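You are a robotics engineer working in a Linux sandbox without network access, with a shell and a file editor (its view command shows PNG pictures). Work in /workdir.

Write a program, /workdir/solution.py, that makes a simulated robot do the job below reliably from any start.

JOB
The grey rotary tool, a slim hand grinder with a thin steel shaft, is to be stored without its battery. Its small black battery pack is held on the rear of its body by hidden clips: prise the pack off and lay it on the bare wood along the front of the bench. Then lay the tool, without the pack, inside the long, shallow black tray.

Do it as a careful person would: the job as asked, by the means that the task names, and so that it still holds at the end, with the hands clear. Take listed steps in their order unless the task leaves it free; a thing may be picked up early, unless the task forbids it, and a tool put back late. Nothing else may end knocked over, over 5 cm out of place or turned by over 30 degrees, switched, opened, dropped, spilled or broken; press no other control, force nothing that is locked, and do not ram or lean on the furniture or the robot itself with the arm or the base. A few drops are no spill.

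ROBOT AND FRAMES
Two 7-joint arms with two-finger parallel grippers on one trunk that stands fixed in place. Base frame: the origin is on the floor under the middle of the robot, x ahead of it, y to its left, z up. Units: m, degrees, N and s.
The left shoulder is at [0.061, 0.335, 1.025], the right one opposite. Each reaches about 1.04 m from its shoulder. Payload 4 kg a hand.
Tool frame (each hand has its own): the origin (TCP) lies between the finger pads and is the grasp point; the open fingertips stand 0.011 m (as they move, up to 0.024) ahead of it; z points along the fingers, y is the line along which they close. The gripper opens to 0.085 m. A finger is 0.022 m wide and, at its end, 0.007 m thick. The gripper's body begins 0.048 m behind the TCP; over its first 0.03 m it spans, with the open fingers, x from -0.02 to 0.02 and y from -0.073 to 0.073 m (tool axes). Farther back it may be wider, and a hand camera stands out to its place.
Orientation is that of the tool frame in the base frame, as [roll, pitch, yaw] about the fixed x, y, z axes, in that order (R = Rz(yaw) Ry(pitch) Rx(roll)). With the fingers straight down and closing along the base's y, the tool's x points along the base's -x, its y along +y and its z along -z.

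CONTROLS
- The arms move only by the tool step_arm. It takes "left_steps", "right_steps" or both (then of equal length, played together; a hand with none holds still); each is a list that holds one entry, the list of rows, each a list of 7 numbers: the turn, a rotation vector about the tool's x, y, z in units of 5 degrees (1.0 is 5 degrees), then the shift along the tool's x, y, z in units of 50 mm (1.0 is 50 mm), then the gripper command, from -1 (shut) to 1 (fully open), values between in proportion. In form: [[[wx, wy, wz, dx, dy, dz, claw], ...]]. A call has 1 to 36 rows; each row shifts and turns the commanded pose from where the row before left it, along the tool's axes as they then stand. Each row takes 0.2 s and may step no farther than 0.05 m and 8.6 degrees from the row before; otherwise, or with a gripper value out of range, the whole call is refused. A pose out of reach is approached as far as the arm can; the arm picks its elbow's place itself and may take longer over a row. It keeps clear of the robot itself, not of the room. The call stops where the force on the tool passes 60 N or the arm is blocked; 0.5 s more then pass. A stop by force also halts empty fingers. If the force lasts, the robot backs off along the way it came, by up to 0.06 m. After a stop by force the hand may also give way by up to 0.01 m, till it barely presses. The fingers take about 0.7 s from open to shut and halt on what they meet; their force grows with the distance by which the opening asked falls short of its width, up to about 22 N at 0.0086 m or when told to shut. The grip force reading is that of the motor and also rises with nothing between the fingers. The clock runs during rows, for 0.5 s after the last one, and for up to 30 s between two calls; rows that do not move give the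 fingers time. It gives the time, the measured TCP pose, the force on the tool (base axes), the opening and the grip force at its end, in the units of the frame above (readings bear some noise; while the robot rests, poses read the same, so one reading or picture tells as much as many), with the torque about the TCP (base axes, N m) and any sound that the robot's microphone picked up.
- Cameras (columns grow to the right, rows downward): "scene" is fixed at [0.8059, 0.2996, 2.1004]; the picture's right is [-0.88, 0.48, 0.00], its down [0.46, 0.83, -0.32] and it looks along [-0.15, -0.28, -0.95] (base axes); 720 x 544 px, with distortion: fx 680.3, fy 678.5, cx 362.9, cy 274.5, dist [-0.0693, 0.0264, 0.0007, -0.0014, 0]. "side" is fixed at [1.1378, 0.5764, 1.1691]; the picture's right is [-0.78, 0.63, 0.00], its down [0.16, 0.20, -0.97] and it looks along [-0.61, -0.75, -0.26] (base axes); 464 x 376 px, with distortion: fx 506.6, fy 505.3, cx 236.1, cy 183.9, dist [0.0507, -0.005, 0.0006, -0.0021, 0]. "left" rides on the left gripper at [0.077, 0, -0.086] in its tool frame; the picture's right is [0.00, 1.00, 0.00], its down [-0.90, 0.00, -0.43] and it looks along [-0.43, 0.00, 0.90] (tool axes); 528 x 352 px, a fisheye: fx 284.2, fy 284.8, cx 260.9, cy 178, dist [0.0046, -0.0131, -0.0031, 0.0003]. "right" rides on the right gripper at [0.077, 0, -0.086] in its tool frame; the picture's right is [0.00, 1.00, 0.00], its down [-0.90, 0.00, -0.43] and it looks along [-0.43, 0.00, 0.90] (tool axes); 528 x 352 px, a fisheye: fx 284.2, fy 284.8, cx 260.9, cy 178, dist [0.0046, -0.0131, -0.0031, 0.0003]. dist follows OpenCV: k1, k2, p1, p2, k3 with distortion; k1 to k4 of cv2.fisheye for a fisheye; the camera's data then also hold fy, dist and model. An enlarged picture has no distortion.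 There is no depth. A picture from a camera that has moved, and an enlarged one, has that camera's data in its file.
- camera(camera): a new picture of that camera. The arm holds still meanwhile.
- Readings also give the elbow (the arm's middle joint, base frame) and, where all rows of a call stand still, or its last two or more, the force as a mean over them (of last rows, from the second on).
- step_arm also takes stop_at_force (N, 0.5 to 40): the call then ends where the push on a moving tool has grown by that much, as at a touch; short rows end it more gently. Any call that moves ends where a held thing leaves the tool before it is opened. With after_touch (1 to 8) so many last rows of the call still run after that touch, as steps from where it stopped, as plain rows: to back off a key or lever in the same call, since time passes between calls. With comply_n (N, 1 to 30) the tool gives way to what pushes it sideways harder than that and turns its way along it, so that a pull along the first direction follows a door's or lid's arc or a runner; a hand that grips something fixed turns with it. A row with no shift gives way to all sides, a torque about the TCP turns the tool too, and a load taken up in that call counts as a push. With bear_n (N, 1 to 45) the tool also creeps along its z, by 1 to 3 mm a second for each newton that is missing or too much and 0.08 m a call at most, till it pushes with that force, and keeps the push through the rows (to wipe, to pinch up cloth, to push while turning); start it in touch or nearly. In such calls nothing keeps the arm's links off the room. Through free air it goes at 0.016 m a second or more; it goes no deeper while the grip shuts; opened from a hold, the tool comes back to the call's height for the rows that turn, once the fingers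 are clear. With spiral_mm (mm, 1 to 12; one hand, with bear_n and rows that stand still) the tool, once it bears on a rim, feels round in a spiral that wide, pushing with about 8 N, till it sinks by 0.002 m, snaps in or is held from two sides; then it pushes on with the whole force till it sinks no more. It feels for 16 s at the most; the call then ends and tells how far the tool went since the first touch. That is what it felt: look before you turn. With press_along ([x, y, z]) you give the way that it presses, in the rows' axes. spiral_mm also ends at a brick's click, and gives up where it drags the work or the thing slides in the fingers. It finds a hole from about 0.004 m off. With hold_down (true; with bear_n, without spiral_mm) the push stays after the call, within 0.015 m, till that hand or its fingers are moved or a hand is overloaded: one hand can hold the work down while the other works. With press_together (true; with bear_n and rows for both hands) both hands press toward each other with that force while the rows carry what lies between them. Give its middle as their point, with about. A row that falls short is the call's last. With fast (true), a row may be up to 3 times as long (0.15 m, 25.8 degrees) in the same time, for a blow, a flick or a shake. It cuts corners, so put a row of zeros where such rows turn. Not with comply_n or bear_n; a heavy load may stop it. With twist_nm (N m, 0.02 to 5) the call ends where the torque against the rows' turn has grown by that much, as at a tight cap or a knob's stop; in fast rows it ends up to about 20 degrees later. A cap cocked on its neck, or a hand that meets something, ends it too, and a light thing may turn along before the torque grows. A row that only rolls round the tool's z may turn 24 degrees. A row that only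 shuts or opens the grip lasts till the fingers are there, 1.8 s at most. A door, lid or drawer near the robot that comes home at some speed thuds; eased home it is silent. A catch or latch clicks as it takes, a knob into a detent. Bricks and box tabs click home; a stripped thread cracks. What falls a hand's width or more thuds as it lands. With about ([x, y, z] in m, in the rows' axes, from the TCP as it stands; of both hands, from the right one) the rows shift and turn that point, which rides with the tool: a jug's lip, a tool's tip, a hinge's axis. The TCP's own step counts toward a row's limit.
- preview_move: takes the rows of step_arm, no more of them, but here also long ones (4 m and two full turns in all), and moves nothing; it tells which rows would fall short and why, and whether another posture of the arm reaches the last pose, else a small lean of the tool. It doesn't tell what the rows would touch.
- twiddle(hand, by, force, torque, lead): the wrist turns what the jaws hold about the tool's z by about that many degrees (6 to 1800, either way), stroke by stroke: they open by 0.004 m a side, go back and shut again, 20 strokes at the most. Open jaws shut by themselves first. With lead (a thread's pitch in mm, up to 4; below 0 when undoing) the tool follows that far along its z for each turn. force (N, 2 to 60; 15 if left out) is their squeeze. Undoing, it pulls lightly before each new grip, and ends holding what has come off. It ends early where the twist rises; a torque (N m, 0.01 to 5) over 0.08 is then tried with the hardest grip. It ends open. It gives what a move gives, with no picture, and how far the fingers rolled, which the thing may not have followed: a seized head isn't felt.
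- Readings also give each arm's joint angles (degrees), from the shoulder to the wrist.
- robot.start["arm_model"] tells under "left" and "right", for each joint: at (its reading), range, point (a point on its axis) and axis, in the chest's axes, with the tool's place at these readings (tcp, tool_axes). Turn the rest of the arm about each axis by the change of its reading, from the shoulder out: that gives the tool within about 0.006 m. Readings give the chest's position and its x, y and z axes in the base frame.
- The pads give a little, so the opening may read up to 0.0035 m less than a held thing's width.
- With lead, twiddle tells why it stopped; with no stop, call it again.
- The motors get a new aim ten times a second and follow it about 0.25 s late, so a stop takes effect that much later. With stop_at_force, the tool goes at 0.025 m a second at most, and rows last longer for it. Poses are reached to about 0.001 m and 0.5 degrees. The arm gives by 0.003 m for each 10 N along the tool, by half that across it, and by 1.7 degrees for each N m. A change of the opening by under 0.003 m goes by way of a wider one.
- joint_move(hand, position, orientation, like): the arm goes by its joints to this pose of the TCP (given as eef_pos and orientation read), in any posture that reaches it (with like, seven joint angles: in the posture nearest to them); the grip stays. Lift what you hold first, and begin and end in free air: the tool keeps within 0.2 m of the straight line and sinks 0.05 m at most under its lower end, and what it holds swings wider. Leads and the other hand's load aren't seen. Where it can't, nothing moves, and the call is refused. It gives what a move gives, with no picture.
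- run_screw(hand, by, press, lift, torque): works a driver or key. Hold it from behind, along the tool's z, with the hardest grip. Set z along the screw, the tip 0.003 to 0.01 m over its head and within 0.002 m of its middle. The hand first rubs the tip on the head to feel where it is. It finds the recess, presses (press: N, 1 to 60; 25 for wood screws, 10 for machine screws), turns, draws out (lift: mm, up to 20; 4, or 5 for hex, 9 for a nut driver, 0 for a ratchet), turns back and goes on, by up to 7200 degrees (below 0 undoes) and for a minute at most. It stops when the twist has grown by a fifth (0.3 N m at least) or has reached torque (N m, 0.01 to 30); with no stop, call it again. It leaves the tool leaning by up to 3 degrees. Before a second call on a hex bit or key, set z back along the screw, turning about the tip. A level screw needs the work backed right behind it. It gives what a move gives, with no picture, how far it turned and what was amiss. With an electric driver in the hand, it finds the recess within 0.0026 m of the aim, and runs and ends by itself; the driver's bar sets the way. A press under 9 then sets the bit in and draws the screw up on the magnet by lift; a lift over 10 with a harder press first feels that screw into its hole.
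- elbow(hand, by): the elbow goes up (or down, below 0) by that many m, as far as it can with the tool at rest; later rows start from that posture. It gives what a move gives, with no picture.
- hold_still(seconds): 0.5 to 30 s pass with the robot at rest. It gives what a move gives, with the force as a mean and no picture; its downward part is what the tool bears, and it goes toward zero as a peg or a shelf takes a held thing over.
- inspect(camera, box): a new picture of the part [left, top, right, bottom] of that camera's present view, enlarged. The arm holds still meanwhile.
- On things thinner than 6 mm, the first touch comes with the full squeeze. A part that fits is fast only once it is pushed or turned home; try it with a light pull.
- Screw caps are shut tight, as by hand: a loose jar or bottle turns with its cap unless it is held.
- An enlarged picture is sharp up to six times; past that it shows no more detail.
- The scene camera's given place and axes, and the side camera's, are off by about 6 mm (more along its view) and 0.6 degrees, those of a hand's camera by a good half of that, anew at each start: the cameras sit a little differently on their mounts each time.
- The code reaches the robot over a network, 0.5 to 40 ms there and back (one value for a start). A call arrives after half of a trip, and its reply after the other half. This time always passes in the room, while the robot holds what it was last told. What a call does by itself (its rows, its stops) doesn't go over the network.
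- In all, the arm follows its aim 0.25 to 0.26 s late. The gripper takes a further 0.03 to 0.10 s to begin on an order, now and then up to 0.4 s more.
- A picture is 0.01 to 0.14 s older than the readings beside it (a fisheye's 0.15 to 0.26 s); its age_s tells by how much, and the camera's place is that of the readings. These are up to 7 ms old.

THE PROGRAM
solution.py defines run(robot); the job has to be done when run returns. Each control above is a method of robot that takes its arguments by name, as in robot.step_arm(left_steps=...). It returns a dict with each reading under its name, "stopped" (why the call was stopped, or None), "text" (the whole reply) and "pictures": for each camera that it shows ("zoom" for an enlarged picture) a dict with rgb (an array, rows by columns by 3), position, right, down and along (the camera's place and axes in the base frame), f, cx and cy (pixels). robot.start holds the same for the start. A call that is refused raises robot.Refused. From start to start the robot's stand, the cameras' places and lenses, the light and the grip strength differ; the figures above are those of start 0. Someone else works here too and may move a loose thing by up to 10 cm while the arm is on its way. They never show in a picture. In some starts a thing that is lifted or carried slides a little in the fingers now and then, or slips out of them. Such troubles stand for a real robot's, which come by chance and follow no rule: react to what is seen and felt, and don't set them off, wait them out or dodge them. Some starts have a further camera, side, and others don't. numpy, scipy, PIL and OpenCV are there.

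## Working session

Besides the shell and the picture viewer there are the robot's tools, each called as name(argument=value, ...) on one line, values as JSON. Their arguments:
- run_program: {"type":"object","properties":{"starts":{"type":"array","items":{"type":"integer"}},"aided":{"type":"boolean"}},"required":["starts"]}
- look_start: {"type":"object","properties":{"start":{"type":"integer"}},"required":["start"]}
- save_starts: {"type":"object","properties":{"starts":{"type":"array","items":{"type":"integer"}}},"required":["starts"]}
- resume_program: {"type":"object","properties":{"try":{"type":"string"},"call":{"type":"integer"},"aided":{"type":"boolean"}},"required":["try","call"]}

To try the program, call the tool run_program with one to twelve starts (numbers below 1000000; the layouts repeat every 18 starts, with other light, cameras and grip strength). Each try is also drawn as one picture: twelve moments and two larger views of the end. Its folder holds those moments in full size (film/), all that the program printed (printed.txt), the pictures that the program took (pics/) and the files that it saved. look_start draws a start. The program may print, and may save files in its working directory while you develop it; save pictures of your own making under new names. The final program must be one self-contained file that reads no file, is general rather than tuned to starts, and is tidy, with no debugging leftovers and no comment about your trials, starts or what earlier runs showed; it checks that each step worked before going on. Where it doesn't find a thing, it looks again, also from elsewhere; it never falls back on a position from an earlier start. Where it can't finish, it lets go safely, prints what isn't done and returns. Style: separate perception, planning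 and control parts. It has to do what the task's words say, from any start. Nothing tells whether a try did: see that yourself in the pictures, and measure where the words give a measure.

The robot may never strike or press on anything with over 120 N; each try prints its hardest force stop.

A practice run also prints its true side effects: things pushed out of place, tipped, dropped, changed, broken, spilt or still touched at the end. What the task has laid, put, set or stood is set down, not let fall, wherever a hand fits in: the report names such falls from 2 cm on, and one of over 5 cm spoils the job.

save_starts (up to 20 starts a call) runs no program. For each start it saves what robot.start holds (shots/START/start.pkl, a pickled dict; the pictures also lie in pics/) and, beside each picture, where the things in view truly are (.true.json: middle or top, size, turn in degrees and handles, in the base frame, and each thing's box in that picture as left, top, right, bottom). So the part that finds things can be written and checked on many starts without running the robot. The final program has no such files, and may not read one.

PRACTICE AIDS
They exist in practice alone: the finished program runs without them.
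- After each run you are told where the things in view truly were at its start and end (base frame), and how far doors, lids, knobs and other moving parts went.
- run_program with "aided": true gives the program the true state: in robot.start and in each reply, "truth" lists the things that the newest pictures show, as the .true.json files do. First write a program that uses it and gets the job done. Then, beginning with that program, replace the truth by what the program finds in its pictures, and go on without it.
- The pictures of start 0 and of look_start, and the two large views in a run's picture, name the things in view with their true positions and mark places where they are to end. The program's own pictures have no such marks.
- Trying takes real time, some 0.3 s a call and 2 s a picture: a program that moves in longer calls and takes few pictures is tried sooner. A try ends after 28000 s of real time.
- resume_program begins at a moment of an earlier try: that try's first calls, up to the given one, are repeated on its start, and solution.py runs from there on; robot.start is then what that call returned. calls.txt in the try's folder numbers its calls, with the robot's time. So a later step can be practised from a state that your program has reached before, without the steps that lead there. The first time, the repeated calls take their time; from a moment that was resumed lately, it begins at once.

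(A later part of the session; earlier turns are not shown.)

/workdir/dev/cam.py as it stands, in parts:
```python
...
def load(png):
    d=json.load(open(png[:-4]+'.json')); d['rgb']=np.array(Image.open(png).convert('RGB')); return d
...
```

```bash
cd /workdir; cut -c1-230 runs/011_start1/log.txt
```

```text
  pic 0 scene survey/first_views/overhead {'tool': ([0.736, -0.15, 0.877], 180.0, 0), 'pack': ([0.692, -0.15, 0.901], 180.0, 0), 'tray': ([0.8, 0.15, 0.869], -90.0, 0)}
     find_tray_at_any_height [0.7957 0.1454 0.8762] h 90.0 rise 0.0 rate 0.73 ERR [-4.3 -4.6  7.2] 0.0 5.0s
     find_bench (array([0.674 , 0.    , 0.8672]), np.float64(0.0), 0.256) 0.0s
     find_tool [ 0.728  -0.1511  0.8842] h 0.1 rise 0.0 rate 0.63 ERR [-4.  -1.1  7.2] 0.1 1.3s
  12.0 look_at/bring/travel r [0.7453, -0.1506, 1.033] F [-0.1, -0.4, -0.3] w 0.0854 j [9, 41, -20, 56, 26, 62, -29] 
  pic 1 right look_at/calibrate/calibrate {'tool': ([0.736, -0.15, 0.877], 180.0, 0), 'pack': ([0.692, -0.15, 0.901], 180.0, 0), 'tray': ([0.8, 0.15, 0.869], -90.0, 0)}
     camera_offset [ 0.00183847  0.00391298 -0.00309243] 0.1s
  pic 2 right seek/look_at/view {'tool': ([0.736, -0.15, 0.877], 180.0, 0), 'pack': ([0.692, -0.15, 0.901], 180.0, 0), 'tray': ([0.8, 0.15, 0.869], -90.0, 0)}
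     find_tool_at_any_height [ 0.7334 -0.1497  0.8767] h 0.0 rise 0.0 rate 0.68 ERR [ 1.4  0.3 -0.3] 0.0 1.5s
     refine_bench (array([0.682 , 0.    , 0.8597]), np.float64(0.0), np.float64(0.255)) 0.0s
  14.7 look_at/bring/travel r [0.7498, -0.1496, 1.0258] F [-0.5, 0.0, -1.0] w 0.0854 j [9, 42, -20, 56, 26, 61, -29] 
  pic 3 right seek/look_at/view {'tool': ([0.736, -0.15, 0.877], 180.0, 0), 'pack': ([0.692, -0.15, 0.901], 180.0, 0), 'tray': ([0.8, 0.15, 0.869], -90.0, 0)}
     find_tool [ 0.7334 -0.1492  0.8767] h -0.0 rise 0.0 rate 0.70 ERR [ 1.4  0.8 -0.3] -0.0 1.6s
     find_seated_pack [ 0.6932 -0.1496  0.9007] h 0.9 rise 0.0 rate 0.74 ERR [ 1.2  0.4 -0.3] 0.9 size [32. 20. 14.] 0.0s
  19.4 prise_pack/hold_tool/travel l [0.6079, -0.1496, 0.903] F [-0.3, -1.0, 0.5] w 0.0682 j [86, 64, 44, 87, 72, 28, 43] 
  pic 4 right hold_tool/track_tool/view {'tool': ([0.736, -0.15, 0.877], 180.0, 0), 'pack': ([0.692, -0.15, 0.901], 180.0, 0), 'tray': ([0.8, 0.15, 0.869], -90.0, 0)}
     find_tool [ 0.7334 -0.1493  0.8767] h -0.0 rise 0.0 rate 0.70 ERR [ 1.4  0.7 -0.3] -0.0 1.3s
  24.2 prise_pack/hold_tool/feel_toward l [0.6746, -0.1487, 0.8817] F [-0.5, 0.0, 0.7] w 0.0682 j [77, 68, 43, 78, 73, 25, 45] 
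  pic 5 right hold_tool/track_tool/view {'tool': ([0.736, -0.15, 0.877], 180.0, 0), 'pack': ([0.692, -0.15, 0.901], 180.0, 0), 'tray': ([0.8, 0.15, 0.869], -90.0, 0)}
     find_tool [ 0.7334 -0.1491  0.8767] h -0.1 rise 0.0 rate 0.69 ERR [ 1.4  0.9 -0.3] -0.1 1.7s
  27.6 hold_tool/shut_on/set_opening l [0.6745, -0.1488, 0.8821] F [-0.22, -0.14, 0.08] w 0.0341 j [77, 68, 43, 78, 73, 25, 45] 
  30.4 prise_pack/hold_tool/move l [0.721, -0.1916, 0.8821] F [0.5, -0.4, 0.3] w 0.0341 j [60, 63, 27, 82, 156, 26, -8] 
  32.0 look_at/bring/travel r [0.7887, -0.2228, 1.0258] F [0.1, -0.9, -0.3] w 0.0854 j [12, 49, -10, 41, 26, 72, -46] 
  pic 6 right seek/look_at/view {'tool': ([0.777, -0.218, 0.877], 154.0, 0), 'pack': ([0.737, -0.199, 0.901], 154.0, 0), 'tray': ([0.8, 0.15, 0.869], -90.0, 0)}
     find_tool [ 0.7754 -0.217   0.8767] h -25.9 rise 0.0 rate 0.69 ERR [ 2.  -0.7 -0.3] 0.1 1.2s
  34.6 deal_with_pack/prise_pack/travel r [0.7386, -0.1989, 0.9593] F [-0.6, -0.2, 1.0] w 0.0398 j [9, 58, -15, 30, 17, 88, -42] 
  pic 7 right deal_with_pack/prise_pack/view {'tool': ([0.777, -0.218, 0.877], 154.0, 0), 'pack': ([0.737, -0.199, 0.901], 154.0, 0), 'tray': ([0.8, 0.15, 0.869], -90.0, 0)}
     find_seated_pack [ 0.7386 -0.1991  0.9007] h -28.0 rise 0.0 rate 0.59 ERR [ 1.6 -0.1 -0.3] -2.0 size [32. 20. 14.] 0.1s
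  35.7 prise_pack/take/move r [0.7373, -0.1989, 0.9605] F [0.2, 1.1, -0.4] w 0.0398 j [9, 57, -15, 31, 17, 88, -43] 
  38.0 prise_pack/take/feel_toward r [0.7372, -0.1987, 0.9184] F [-0.3, 0.6, -0.3] w 0.0398 j [8, 58, -17, 38, 19, 81, -45] 
  39.6 take/shut_on/set_opening r [0.7372, -0.1985, 0.9184] F [0.16, 0.31, -0.02] w 0.0199 j [8, 58, -17, 38, 19, 81, -44] 
  40.5 prise_pack/prise/mean_force r [0.7372, -0.1985, 0.9184] F [-0.14, 0.75, -0.02] w 0.0199 j [8, 58, -17, 38, 19, 81, -44] 
  42.4 prise_pack/prise/mean_force r [0.7369, -0.1986, 0.9189] F [0.32, 0.22, -0.73] w 0.0199 j [8, 57, -17, 39, 19, 80, -44] 
  43.5 prise_pack/prise/mean_force r [0.7366, -0.1983, 0.9195] F [0.85, -0.14, -3.75] w 0.0199 j [8, 57, -17, 40, 19, 80, -45] 
  45.3 prise_pack/prise/mean_force r [0.7358, -0.198, 0.9211] F [0.25, 0.08, -1.52] w 0.0199 j [8, 56, -17, 42, 19, 78, -45] ['heard: pop']
  48.5 prise_pack/lay_pack/move r [0.7797, -0.3788, 0.8913] F [-0.3, -0.6, -0.4] w 0.0199 j [-6, 65, -16, 28, 17, 83, -27] 
  49.7 lay_pack/set_down/feel_toward r [0.7798, -0.3785, 0.8852] F [-1.3, -0.4, 0.1] w 0.0199 j [-6, 65, -16, 29, 17, 82, -27] ["stopped in row 2 (right hand): the force on the tool changed by as much as was asked; the commanded p
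  51.0 lay_pack/release/set_opening r [0.7798, -0.3785, 0.8851] F [0.11, 0.34, 0.13] w 0.0351 j [-6, 65, -16, 29, 17, 82, -27] 
  52.3 prise_pack/lay_pack/release r [0.7778, -0.3763, 0.9402] F [0.6, 0.4, 1.2] w 0.0351 j [-5, 65, -16, 19, 16, 92, -25] 
  pic 8 right prise_pack/lay_pack/view {'tool': ([0.777, -0.217, 0.877], 155.0, 0), 'pack': ([0.78, -0.379, 0.867], 155.0, 0), 'tray': ([0.8, 0.15, 0.869], -90.0, 0)}
     find_loose_pack [ 0.7814 -0.3793  0.8667] h 154.1 rise 0.0 rate 0.83 ERR [ 1.4 -0.3 -0.3] -0.9 size [32. 20. 14.] 1.3s
  55.0 prise_pack/release/set_opening l [0.7214, -0.191, 0.8823] F [0.28, 0.32, 0.03] w 0.0495 j [59, 63, 27, 82, 156, 26, -8] 
  56.7 deal_with_pack/prise_pack/release l [0.6618, -0.1626, 0.9053] F [-0.3, 0.23, 0.13] w 0.0495 j [63, 55, 26, 96, 156, 34, -8] 
  59.9 bring/park/travel r [0.3848, -0.3949, 1.1244] F [-0.2, 0.0, -0.5] w 0.0847 j [-40, -9, -20, 101, -8, 72, 21] 
  66.2 look_at/bring/travel l [0.747, -0.2029, 1.0059] F [0.07, -0.27, -0.1] w 0.0852 j [51, 56, 28, 44, 164, -39, 170] 
  pic 9 left look_at/calibrate/calibrate {'tool': ([0.777, -0.217, 0.877], 155.0, 0), 'pack': ([0.78, -0.379, 0.867], 155.0, 0), 'tray': ([0.8, 0.15, 0.869], -90.0, 0)}
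     camera_offset [ 0.00103027  0.00150083 -0.00115395] 0.1s
  pic 10 left seek/look_at/view {'tool': ([0.777, -0.217, 0.877], 155.0, 0), 'pack': ([0.78, -0.379, 0.867], 155.0, 0), 'tray': ([0.8, 0.15, 0.869], -90.0, 0)}
     find_tool [ 0.7744 -0.2164  0.8767] h -25.5 rise 0.0 rate 0.58 ERR [ 1.  -1.2 -0.3] -0.5 1.0s
  70.0 look_at/bring/travel l [0.7649, 0.1451, 1.0181] F [1.0, 0.2, -0.3] w 0.0852 j [31, 45, 32, 54, 161, -61, 174] 
  pic 11 left seek/look_at/view {'tool': ([0.777, -0.217, 0.877], 155.0, 0), 'pack': ([0.78, -0.379, 0.867], 155.0, 0), 'tray': ([0.8, 0.15, 0.869], -90.0, 0)}
     find_tray [0.8019 0.1501 0.8687] h 89.6 rise 0.0 rate 0.68 ERR [ 1.9  0.1 -0.3] -0.4 0.6s
     plan_transfer ('left', 0.066, array([-0.0065,  0.    ,  0.015 ]), array([ 0.71,  0.  , -0.71]), array([0.802, 0.199, 0.881]), array([-0.28,  0.  ,  0.96]), -90) 0.2s
  73.8 transfer_tool/bring/travel l [0.7678, -0.2144, 0.9479] F [0.2, -0.4, -0.3] w 0.0663 j [50, 63, 29, 40, 160, -37, 171] 
  pic 12 left transfer_tool/track_tool/view {'tool': ([0.777, -0.217, 0.877], 155.0, 0), 'pack': ([0.78, -0.379, 0.867], 155.0, 0), 'tray': ([0.8, 0.15, 0.869], -90.0, 0)}
     find_tool [ 0.7745 -0.2161  0.8767] h -25.5 rise 0.0 rate 0.63 ERR [ 1.1 -0.8 -0.3] -0.5 1.5s
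  76.2 transfer_tool/take/move l [0.7684, -0.2131, 0.9479] F [0.4, 0.5, -0.2] w 0.0663 j [50, 63, 30, 40, 161, -37, 171] 
  79.2 transfer_tool/take/feel_toward l [0.7681, -0.2132, 0.8922] F [0.2, 0.5, 0.1] w 0.0663 j [50, 66, 29, 43, 160, -31, 171] 
  80.7 take/shut_on/set_opening l [0.7682, -0.2131, 0.8923] F [-0.19, -0.11, 0.24] w 0.0338 j [50, 66, 29, 43, 160, -31, 171] 
  pic 13 left transfer_tool/track_tool/view {'tool': ([0.777, -0.217, 0.877], 155.0, 0), 'pack': ([0.78, -0.379, 0.867], 155.0, 0), 'tray': ([0.8, 0.15, 0.869], -90.0, 0)}
     find_tool [ 0.7737 -0.2157  0.8767] h -25.4 rise 0.0 rate 0.58 ERR [ 0.3 -0.4 -0.3] -0.4 1.4s
  83.7 store_tool/transfer_tool/move l [0.7705, -0.1736, 0.9266] F [-0.4, -0.3, -2.3] w 0.0338 j [41, 58, 11, 53, 175, -25, 175] ['left hand out of reach, approached as far as the arm can: row 5 (row 5: joint 5, 7 at its end (1 is
Setback: the left hand did not get there: out of reach.
  85.9 <module>/let_go/feel_toward l [0.7704, -0.1741, 0.8925] F [0.1, -0.4, -0.9] w 0.0338 j [42, 60, 11, 54, 175, -21, 176] ["stopped in row 3 (left hand): the force on the tool changed by as much as was asked; the commanded pos
  87.2 let_go/release/set_opening l [0.7704, -0.1742, 0.8925] F [0.08, 0.35, -0.21] w 0.0487 j [42, 60, 11, 54, 175, -21, 176] 
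  88.8 <module>/let_go/release l [0.752, -0.1631, 0.9481] F [0.7, -0.1, 0.2] w 0.0487 j [42, 53, 12, 58, 175, -24, 176] 
  90.6 look_at/bring/travel l [0.7488, -0.1602, 1.0059] F [0.3, 0.6, -0.4] w 0.0853 j [42, 50, 12, 54, 174, -31, 176] 
  pic 14 left seek/look_at/view {'tool': ([0.78, -0.179, 0.877], 149.0, 0), 'pack': ([0.78, -0.379, 0.867], 155.0, 0), 'tray': ([0.8, 0.15, 0.869], -90.0, 0)}
     find_tool [ 0.7766 -0.1767  0.8767] h -31.0 rise 0.0 rate 0.59 ERR [ 0.1  0.2 -0.3] -0.0 1.3s
  95.1 look_at/bring/travel l [0.7713, 0.1491, 1.0156] F [0.0, -0.1, 0.3] w 0.0853 j [26, 44, 21, 52, 170, -60, 170] 
  pic 15 left seek/look_at/view {'tool': ([0.78, -0.179, 0.877], 149.0, 0), 'pack': ([0.78, -0.379, 0.867], 155.0, 0), 'tray': ([0.8, 0.15, 0.869], -90.0, 0)}
     find_tray [0.8013 0.1487 0.8687] h 89.5 rise 0.0 rate 0.70 ERR [ 1.3 -1.3 -0.3] -0.5 0.7s
     plan_transfer ('left', 0.066, array([-0.0065,  0.    ,  0.015 ]), array([ 0.71,  0.  , -0.71]), array([0.802, 0.198, 0.881]), array([-0.28,  0.  ,  0.96]), -90) 0.2s
  99.4 transfer_tool/bring/travel l [0.772, -0.1725, 0.9471] F [0.1, 0.8, 0.7] w 0.0663 j [40, 57, 10, 49, 175, -30, 176] 
  pic 16 left transfer_tool/track_tool/view {'tool': ([0.837, -0.212, 0.877], 149.0, 0), 'pack': ([0.78, -0.379, 0.867], 155.0, 0), 'tray': ([0.8, 0.15, 0.869], -90.0, 0)}
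     find_tool [ 0.8343 -0.2105  0.8767] h -31.3 rise 0.0 rate 0.57 ERR [ 0.7 -0.5 -0.3] -0.3 1.0s
Setback: the tool has moved.
  preview left hand would fall short: row 2 (row 2: joint 5, 7 at its end (1 is at the shoulder); short by 0.011 m and 1.0 degrees; another posture of the arm reaches the last pose
  preview left hand would fall short: row 4 (row 4: joint 5, 7 at its end (1 is at the shoulder); short by 0.01 m and 1.0 degrees; another posture of the arm reaches the last pose)
  preview left hand would fall short: row 5 (row 5: joint 5, 7 at its end (1 is at the shoulder); short by 0.02 m and 1.0 degrees; another posture of the arm reaches the last pose)
  preview left hand would fall short: row 6, 7 (row 6: joint 4, 7 at its end (1 is at the shoulder); short by 0.006 m and 0.0 degrees; another posture of the arm reaches the last p
 109.4 look_at/bring/travel l [0.7989, -0.1893, 0.9945] F [0.3, 0.6, -0.6] w 0.0852 j [50, 67, 62, 33, 115, -51, -93] 
 111.9 look_at/bring/travel l [0.8049, -0.1936, 1.0067] F [-0.3, 0.4, 0.4] w 0.0852 j [48, 68, 68, 28, 111, -54, -168] 
  pic 17 left seek/look_at/view {'tool': ([0.837, -0.212, 0.877], 149.0, 0), 'pack': ([0.78, -0.379, 0.867], 155.0, 0), 'tray': ([0.8, 0.15, 0.869], -90.0, 0)}
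     find_tool [ 0.8336 -0.2116  0.8767] h -31.5 rise 0.0 rate 0.57 ERR [ 0.1 -1.7 -0.3] -0.5 1.4s
 115.9 look_at/bring/travel l [0.7702, 0.1491, 1.0202] F [-0.4, -0.8, -0.1] w 0.0852 j [42, 56, 74, 53, 122, -74, -171] 
  pic 18 left seek/look_at/view {'tool': ([0.837, -0.212, 0.877], 149.0, 0), 'pack': ([0.78, -0.379, 0.867], 155.0, 0), 'tray': ([0.8, 0.15, 0.869], -90.0, 0)}
     find_tray [0.8018 0.1508 0.8687] h 89.6 rise 0.0 rate 0.69 ERR [ 1.8  0.8 -0.3] -0.4 0.6s
     plan_transfer ('right', 0.066, array([-0.0065,  0.    ,  0.015 ]), array([ 0.71,  0.  , -0.71]), array([0.801, 0.102, 0.881]), array([-0.28,  0.  ,  0.96]), 90) 0.1s
 119.8 bring/park/travel l [0.3913, 0.3958, 1.1244] F [0.3, 0.7, 0.1] w 0.0852 j [87, 20, 130, 102, 154, -81, -134] 
 123.2 transfer_tool/bring/travel r [0.8289, -0.2086, 0.9471] F [-0.2, 0.0, 0.1] w 0.0659 j [21, 53, -3, 58, 51, 51, -81] 
  pic 19 right transfer_tool/track_tool/view {'tool': ([0.837, -0.212, 0.877], 149.0, 0), 'pack': ([0.78, -0.379, 0.867], 155.0, 0), 'tray': ([0.8, 0.15, 0.869], -90.0, 0)}
     find_tool [ 0.8326 -0.2095  0.8767] h -31.0 rise 0.0 rate 0.69 ERR [-1.   0.4 -0.3] 0.0 1.2s
 125.4 transfer_tool/take/move r [0.8272, -0.2067, 0.947] F [-0.4, 1.0, 0.4] w 0.0659 j [21, 52, -3, 59, 51, 50, -81] 
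 128.3 transfer_tool/take/feel_toward r [0.8259, -0.2053, 0.891] F [-0.2, -1.0, -0.1] w 0.0659 j [22, 56, 0, 62, 54, 45, -87] 
 129.8 take/shut_on/set_opening r [0.8259, -0.2052, 0.8912] F [-0.07, 0.15, 0.11] w 0.0339 j [22, 56, 0, 63, 54, 45, -87] 
  pic 20 right transfer_tool/track_tool/view {'tool': ([0.837, -0.212, 0.877], 149.0, 0), 'pack': ([0.78, -0.379, 0.867], 155.0, 0), 'tray': ([0.8, 0.15, 0.869], -90.0, 0)}
     find_tool [ 0.8351 -0.2111  0.8767] h -31.0 rise 0.0 rate 0.64 ERR [ 1.5 -1.2 -0.3] -0.0 1.3s
 137.5 store_tool/transfer_tool/move r [0.7977, 0.0901, 0.9208] F [0.8, -0.2, -2.4] w 0.0339 j [16, 70, -2, 27, 137, -62, -87] 
  pic 21 right transfer_tool/check_over_target/view {'tool': ([0.802, 0.103, 0.907], -90.0, 16), 'pack': ([0.78, -0.379, 0.867], 155.0, 0), 'tray': ([0.8, 0.15, 0.869], -90.0, 0)}
     find_held_tool [0.8008 0.101  0.9093] h 89.6 rise -1.1 rate 0.69 ERR [-1.2  2.   2.2] -0.4 0.1s
     find_tray [0.7999 0.1545 0.8687] h 89.9 rise 0.0 rate 0.73 ERR [-0.1  4.5 -0.3] -0.1 0.4s
 138.9 store_tool/transfer_tool/move r [0.7985, 0.0904, 0.9211] F [0.6, 0.7, -2.7] w 0.0339 j [16, 70, -2, 28, 136, -61, -85] 
 140.9 transfer_tool/set_down/feel_toward r [0.7986, 0.0904, 0.896] F [-0.4, 0.3, -1.2] w 0.0339 j [16, 71, -2, 31, 135, -58, -83] ["stopped in row 2 (right hand): the force on the tool changed by as much as was asked; the command
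 142.2 transfer_tool/release/set_opening r [0.7988, 0.0905, 0.8963] F [0.0, -0.21, -0.29] w 0.0488 j [16, 71, -2, 30, 135, -59, -82] 
 143.7 store_tool/transfer_tool/release r [0.7929, 0.0701, 0.9515] F [0.3, 0.2, -0.3] w 0.0484 j [15, 66, -1, 31, 135, -63, -84] 
  preview right hand would fall short: row 11, 12 (row 11: joint 7 at its end (1 is at the shoulder); short by 0.009 m and 7.0 degrees; another posture of the arm reaches the last 
  preview right hand would fall short: row 13, 14 (row 13: joint 7 at its end (1 is at the shoulder); short by 0.009 m and 7.0 degrees; another posture of the arm reaches the last 
  preview right hand would fall short: row 14, 15 (row 14: joint 7 at its end (1 is at the shoulder); short by 0.008 m and 7.0 degrees; another posture of the arm reaches the last 
  preview right hand would fall short: row 4, 5, 15, 16, 17 (row 4: joint 4 at its end (1 is at the shoulder); short by 0.012 m and 0.0 degrees; another posture of the arm reaches 
 151.6 look_at/bring/travel r [0.7205, 0.1495, 0.997] F [1.3, 0.3, -0.8] w 0.0852 j [66, 62, 60, 48, 156, -50, 144] 
 152.4 look_at/bring/travel r [0.7203, 0.1495, 0.997] F [-0.08, -0.34, 0.19] w 0.0852 j [66, 62, 60, 48, 155, -50, 144] 
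  pic 22 right seek/look_at/view {'tool': ([0.807, 0.103, 0.881], -90.0, 0), 'pack': ([0.78, -0.379, 0.867], 155.0, 0), 'tray': ([0.8, 0.15, 0.869], -90.0, 0)}
     find_tray [0.8024 0.152  0.8687] h 89.5 rise 0.0 rate 0.70 ERR [ 2.4  2.  -0.3] -0.5 0.6s
     find_tool [0.8098 0.1001 0.8797] h 89.3 rise 0.0 rate 0.73 ERR [ 2.8  1.1 -1.3] -0.7 1.3s
     tool_margin 0.009219595640678563 0.0s
  preview right hand would fall short: row 13, 14, 15, 16, 17 (row 13: joint 5, 7 at its end (1 is at the shoulder); short by 0.019 m and 1.0 degrees; another posture of the arm re
  preview right hand would fall short: row 16, 17, 18, 19, 20 (row 16: joint 5, 7 at its end (1 is at the shoulder); short by 0.011 m and 1.0 degrees; another posture of the arm re
  preview right hand would fall short: row 5, 17, 18, 19, 20, 21 (row 5: joint 4 at its end (1 is at the shoulder); short by 0.023 m and 0.0 degrees; another posture of the arm rea
  preview right hand would fall short: row 5, 6, 7, 19, 20, 21, 22, 23 (row 5: joint 4 at its end (1 is at the shoulder); short by 0.021 m and 0.0 degrees; another posture of the a
 162.2 park_hands/park/travel r [0.4589, -0.2756, 1.0988] F [0.0, 0.1, -0.1] w 0.0852 j [76, 46, 127, 105, 127, -90, -53] 
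 165.0 park_hands/park/travel r [0.3866, -0.3934, 1.127] F [-0.4, 0.3, 0.6] w 0.0852 j [57, 41, 134, 102, 135, -102, -108] 
  pic 23 scene <module>/check_from_afar/overhead {'tool': ([0.807, 0.103, 0.881], -90.0, 0), 'pack': ([0.78, -0.379, 0.867], 155.0, 0), 'tray': ([0.8, 0.15, 0.869], -90.0, 0)}
     find_tray [0.7965 0.1468 0.8687] h 90.0 rise 0.0 rate 0.68 ERR [-3.5 -3.2 -0.3] 0.0 0.6s
     find_tool [0.804  0.0963 0.8797] h 89.6 rise 0.0 rate 0.80 ERR [-2.9 -2.7 -1.3] -0.4 1.2s
     find_loose_pack [ 0.7772 -0.3802  0.8667] h 155.0 rise 0.0 rate 0.85 ERR [-2.8 -1.2 -0.3] -0.0 size [32. 20. 14.] 1.2s
     tool_margin 0.010501567001271167 0.0s
 169.3 park_hands/park/travel r [0.3869, -0.3936, 1.1246] F [0.2, 0.1, -0.3] w 0.0852 j [57, 41, 134, 103, 135, -102, -108] 
Done: the pack lies on the wood and the tool in the tray.
time 169.3
```

View /workdir/runs/011_start1/film.png

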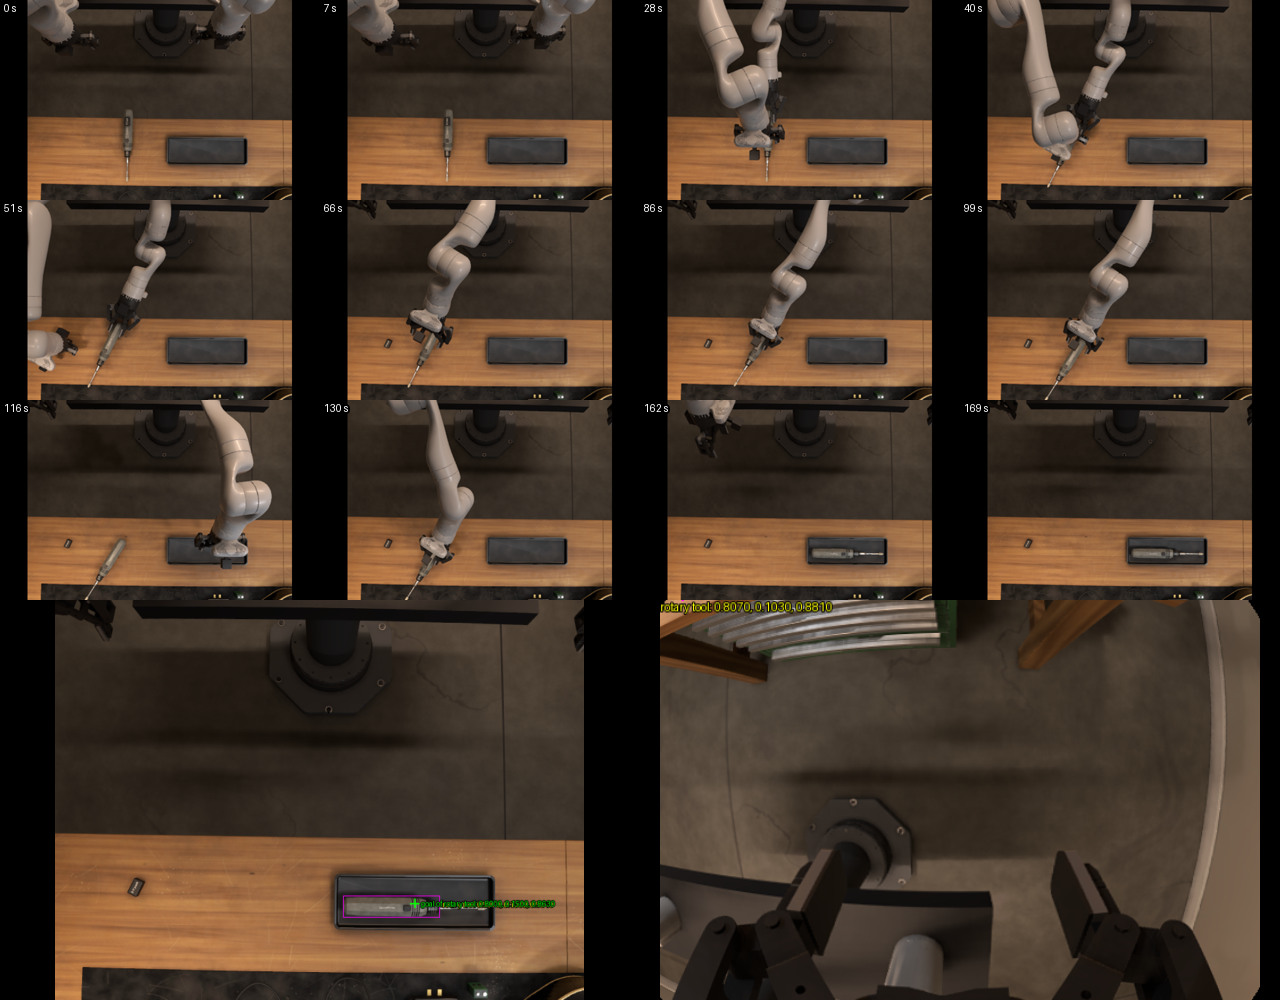

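```bash
cd /workdir; python - <<'EOF'
import pickle, numpy as np
np.set_printoptions(precision=4,suppress=True,linewidth=200)
for n in (0,4):
    s=pickle.load(open(f'shots/{n}/start.pkl','rb'))
    for h in ('left','right'):
        m=s['arm_model'][h]
        print(n,h,s[h+'_joint angles'],s[h+'_eef_pos'],s[h+'_elbow'])
        if n==0:
          for k,v in m.items(): print(' ',k,np.array(v).tolist())
print(s['arm_model'].keys())
EOF
grep -h preview runs/011_start1/calls.txt | head -3; head -20 runs/011_start1/calls.txt
```

```text
0 left [11.9, 20.7, -26.6, 77.4, 9.2, 84.0, 142.0] [0.4469, 0.1079, 1.0778] [0.2024, 0.3069, 1.4226]
  at [11.9, 20.74, -26.59, 77.41, 9.17, 83.96, 142.05]
  range [[-175.0, 175.0], [-126.0, 126.0], [-175.0, 175.0], [2.0, 145.0], [-175.0, 175.0], [-117.0, 117.0], [-175.0, 175.0]]
  point [[0.06, 0.33, -0.1284], [0.0611, 0.3353, 0.0], [0.1353, 0.3261, 0.1968], [0.2044, 0.3057, 0.3945], [0.364, 0.1732, 0.3736], [0.447, 0.1083, 0.3625], [0.4469, 0.1081, 0.195]]
  axis [[0.0, 0.0, -1.0], [0.2062, 0.9785, 0.0], [0.3465, -0.073, 0.9352], [0.5941, 0.7887, -0.1585], [0.7841, -0.6117, -0.1051], [0.6151, 0.7884, 0.0], [0.0, 0.0, -1.0]]
  slides [False, False, False, False, False, False, False]
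  tcp [0.4469, 0.1081, 0.053]
  tool_axes [[-1.0, 0.0001, 0.0], [0.0001, 1.0, 0.0], [0.0, 0.0, -1.0]]
0 right [-31.8, 16.7, -68.2, 80.7, 15.5, 92.8, 145.2] [0.4068, -0.2141, 1.1373] [0.1538, -0.3961, 1.4283]
  at [-31.75, 16.68, -68.23, 80.69, 15.48, 92.84, 145.16]
  range [[-175.0, 175.0], [-126.0, 126.0], [-175.0, 175.0], [2.0, 145.0], [-175.0, 175.0], [-117.0, 117.0], [-175.0, 175.0]]
  point [[0.06, -0.33, -0.1284], [0.0572, -0.3346, 0.0], [0.1052, -0.3718, 0.2015], [0.153, -0.3986, 0.4047], [0.3203, -0.2747, 0.4168], [0.407, -0.2142, 0.4221], [0.407, -0.214, 0.2547]]
  axis [[0.0, 0.0, 1.0], [0.5263, 0.8503, 0.0], [-0.2441, 0.1511, -0.9579], [-0.5612, 0.7836, 0.2666], [-0.8199, -0.5703, -0.0498], [-0.571, 0.821, -0.0001], [-0.0002, -0.0001, 1.0]]
  slides [False, False, False, False, False, False, False]
  tcp [0.407, -0.214, 0.1126]
  tool_axes [[-1.0, 0.0003, -0.0002], [0.0003, 1.0, 0.0001], [0.0002, 0.0001, -1.0]]
4 left [30.1, 7.4, -6.0, 74.1, 0.8, 98.6, 144.0] [0.3567, 0.1196, 1.1795] [0.1094, 0.3085, 1.4419]
4 right [-20.6, 5.1, 30.3, 77.7, -2.6, 98.0, -129.6] [0.299, -0.5859, 1.1774] [0.0947, -0.3508, 1.4425]
dict_keys(['left', 'right'])
2 6.7 s preview_move
6 13.7 s preview_move
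9 16.6 s preview_move
1 0.1 s camera
2 6.7 s preview_move
3 12.0 s step_arm
4 12.0 s camera
5 12.2 s camera
6 13.7 s preview_move
7 14.7 s step_arm
8 14.7 s camera
9 16.6 s preview_move
10 19.4 s step_arm
11 19.4 s camera
12 24.2 s step_arm
13 24.2 s camera
14 27.6 s step_arm
15 30.4 s step_arm
16 30.5 s preview_move
17 32.0 s step_arm
18 32.0 s camera
19 33.3 s preview_move
20 34.6 s step_arm
```

```bash
cd /workdir; grep -E "out of reach|stopped in" runs/011_start1/log.txt | cut -c120-700; grep preview runs/011_start1/log.txt | head -2; ls -la runs/011_start1
```

```text
2, -27] ["stopped in row 2 (right hand): the force on the tool changed by as much as was asked; the commanded pose now lies on the row's line, as far along as the tool got"]
-25, 175] ['left hand out of reach, approached as far as the arm can: row 5 (row 5: joint 5, 7 at its end (1 is at the shoulder); short by 0.021 m and 4.0 degrees)']

, 176] ["stopped in row 3 (left hand): the force on the tool changed by as much as was asked; the commanded pose now lies on the row's line, as far along as the tool got"]
, -58, -83] ["stopped in row 2 (right hand): the force on the tool changed by as much as was asked; the commanded pose now lies on the row's line, as far along as the tool got"]
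  preview left hand would fall short: row 2 (row 2: joint 5, 7 at its end (1 is at the shoulder); short by 0.011 m and 1.0 degrees; another posture of the arm reaches the last pose
  preview left hand would fall short: row 4 (row 4: joint 5, 7 at its end (1 is at the shoulder); short by 0.01 m and 1.0 degrees; another posture of the arm reaches the last pose)
total 15524
drwxr-xr-x  4 agent agent     4096 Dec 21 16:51 .
drwxr-xr-x 23 agent agent     4096 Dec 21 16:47 ..
-rw-r--r--  1 agent agent     2170 Jan  1  1970 calls.txt
drwxr-xr-x  2 agent agent     4096 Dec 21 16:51 film
-rw-r--r--  1 agent agent  1060065 Jan  1  1970 film.png
-rw-r--r--  1 agent agent 14712009 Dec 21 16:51 log.pkl
-rw-r--r--  1 agent agent    17313 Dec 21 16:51 log.txt
drwxr-xr-x  2 agent agent     4096 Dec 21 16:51 pics
-rw-r--r--  1 agent agent      154 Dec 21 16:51 printed.txt
-rw-r--r--  1 agent agent    70629 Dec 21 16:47 solution.py
```

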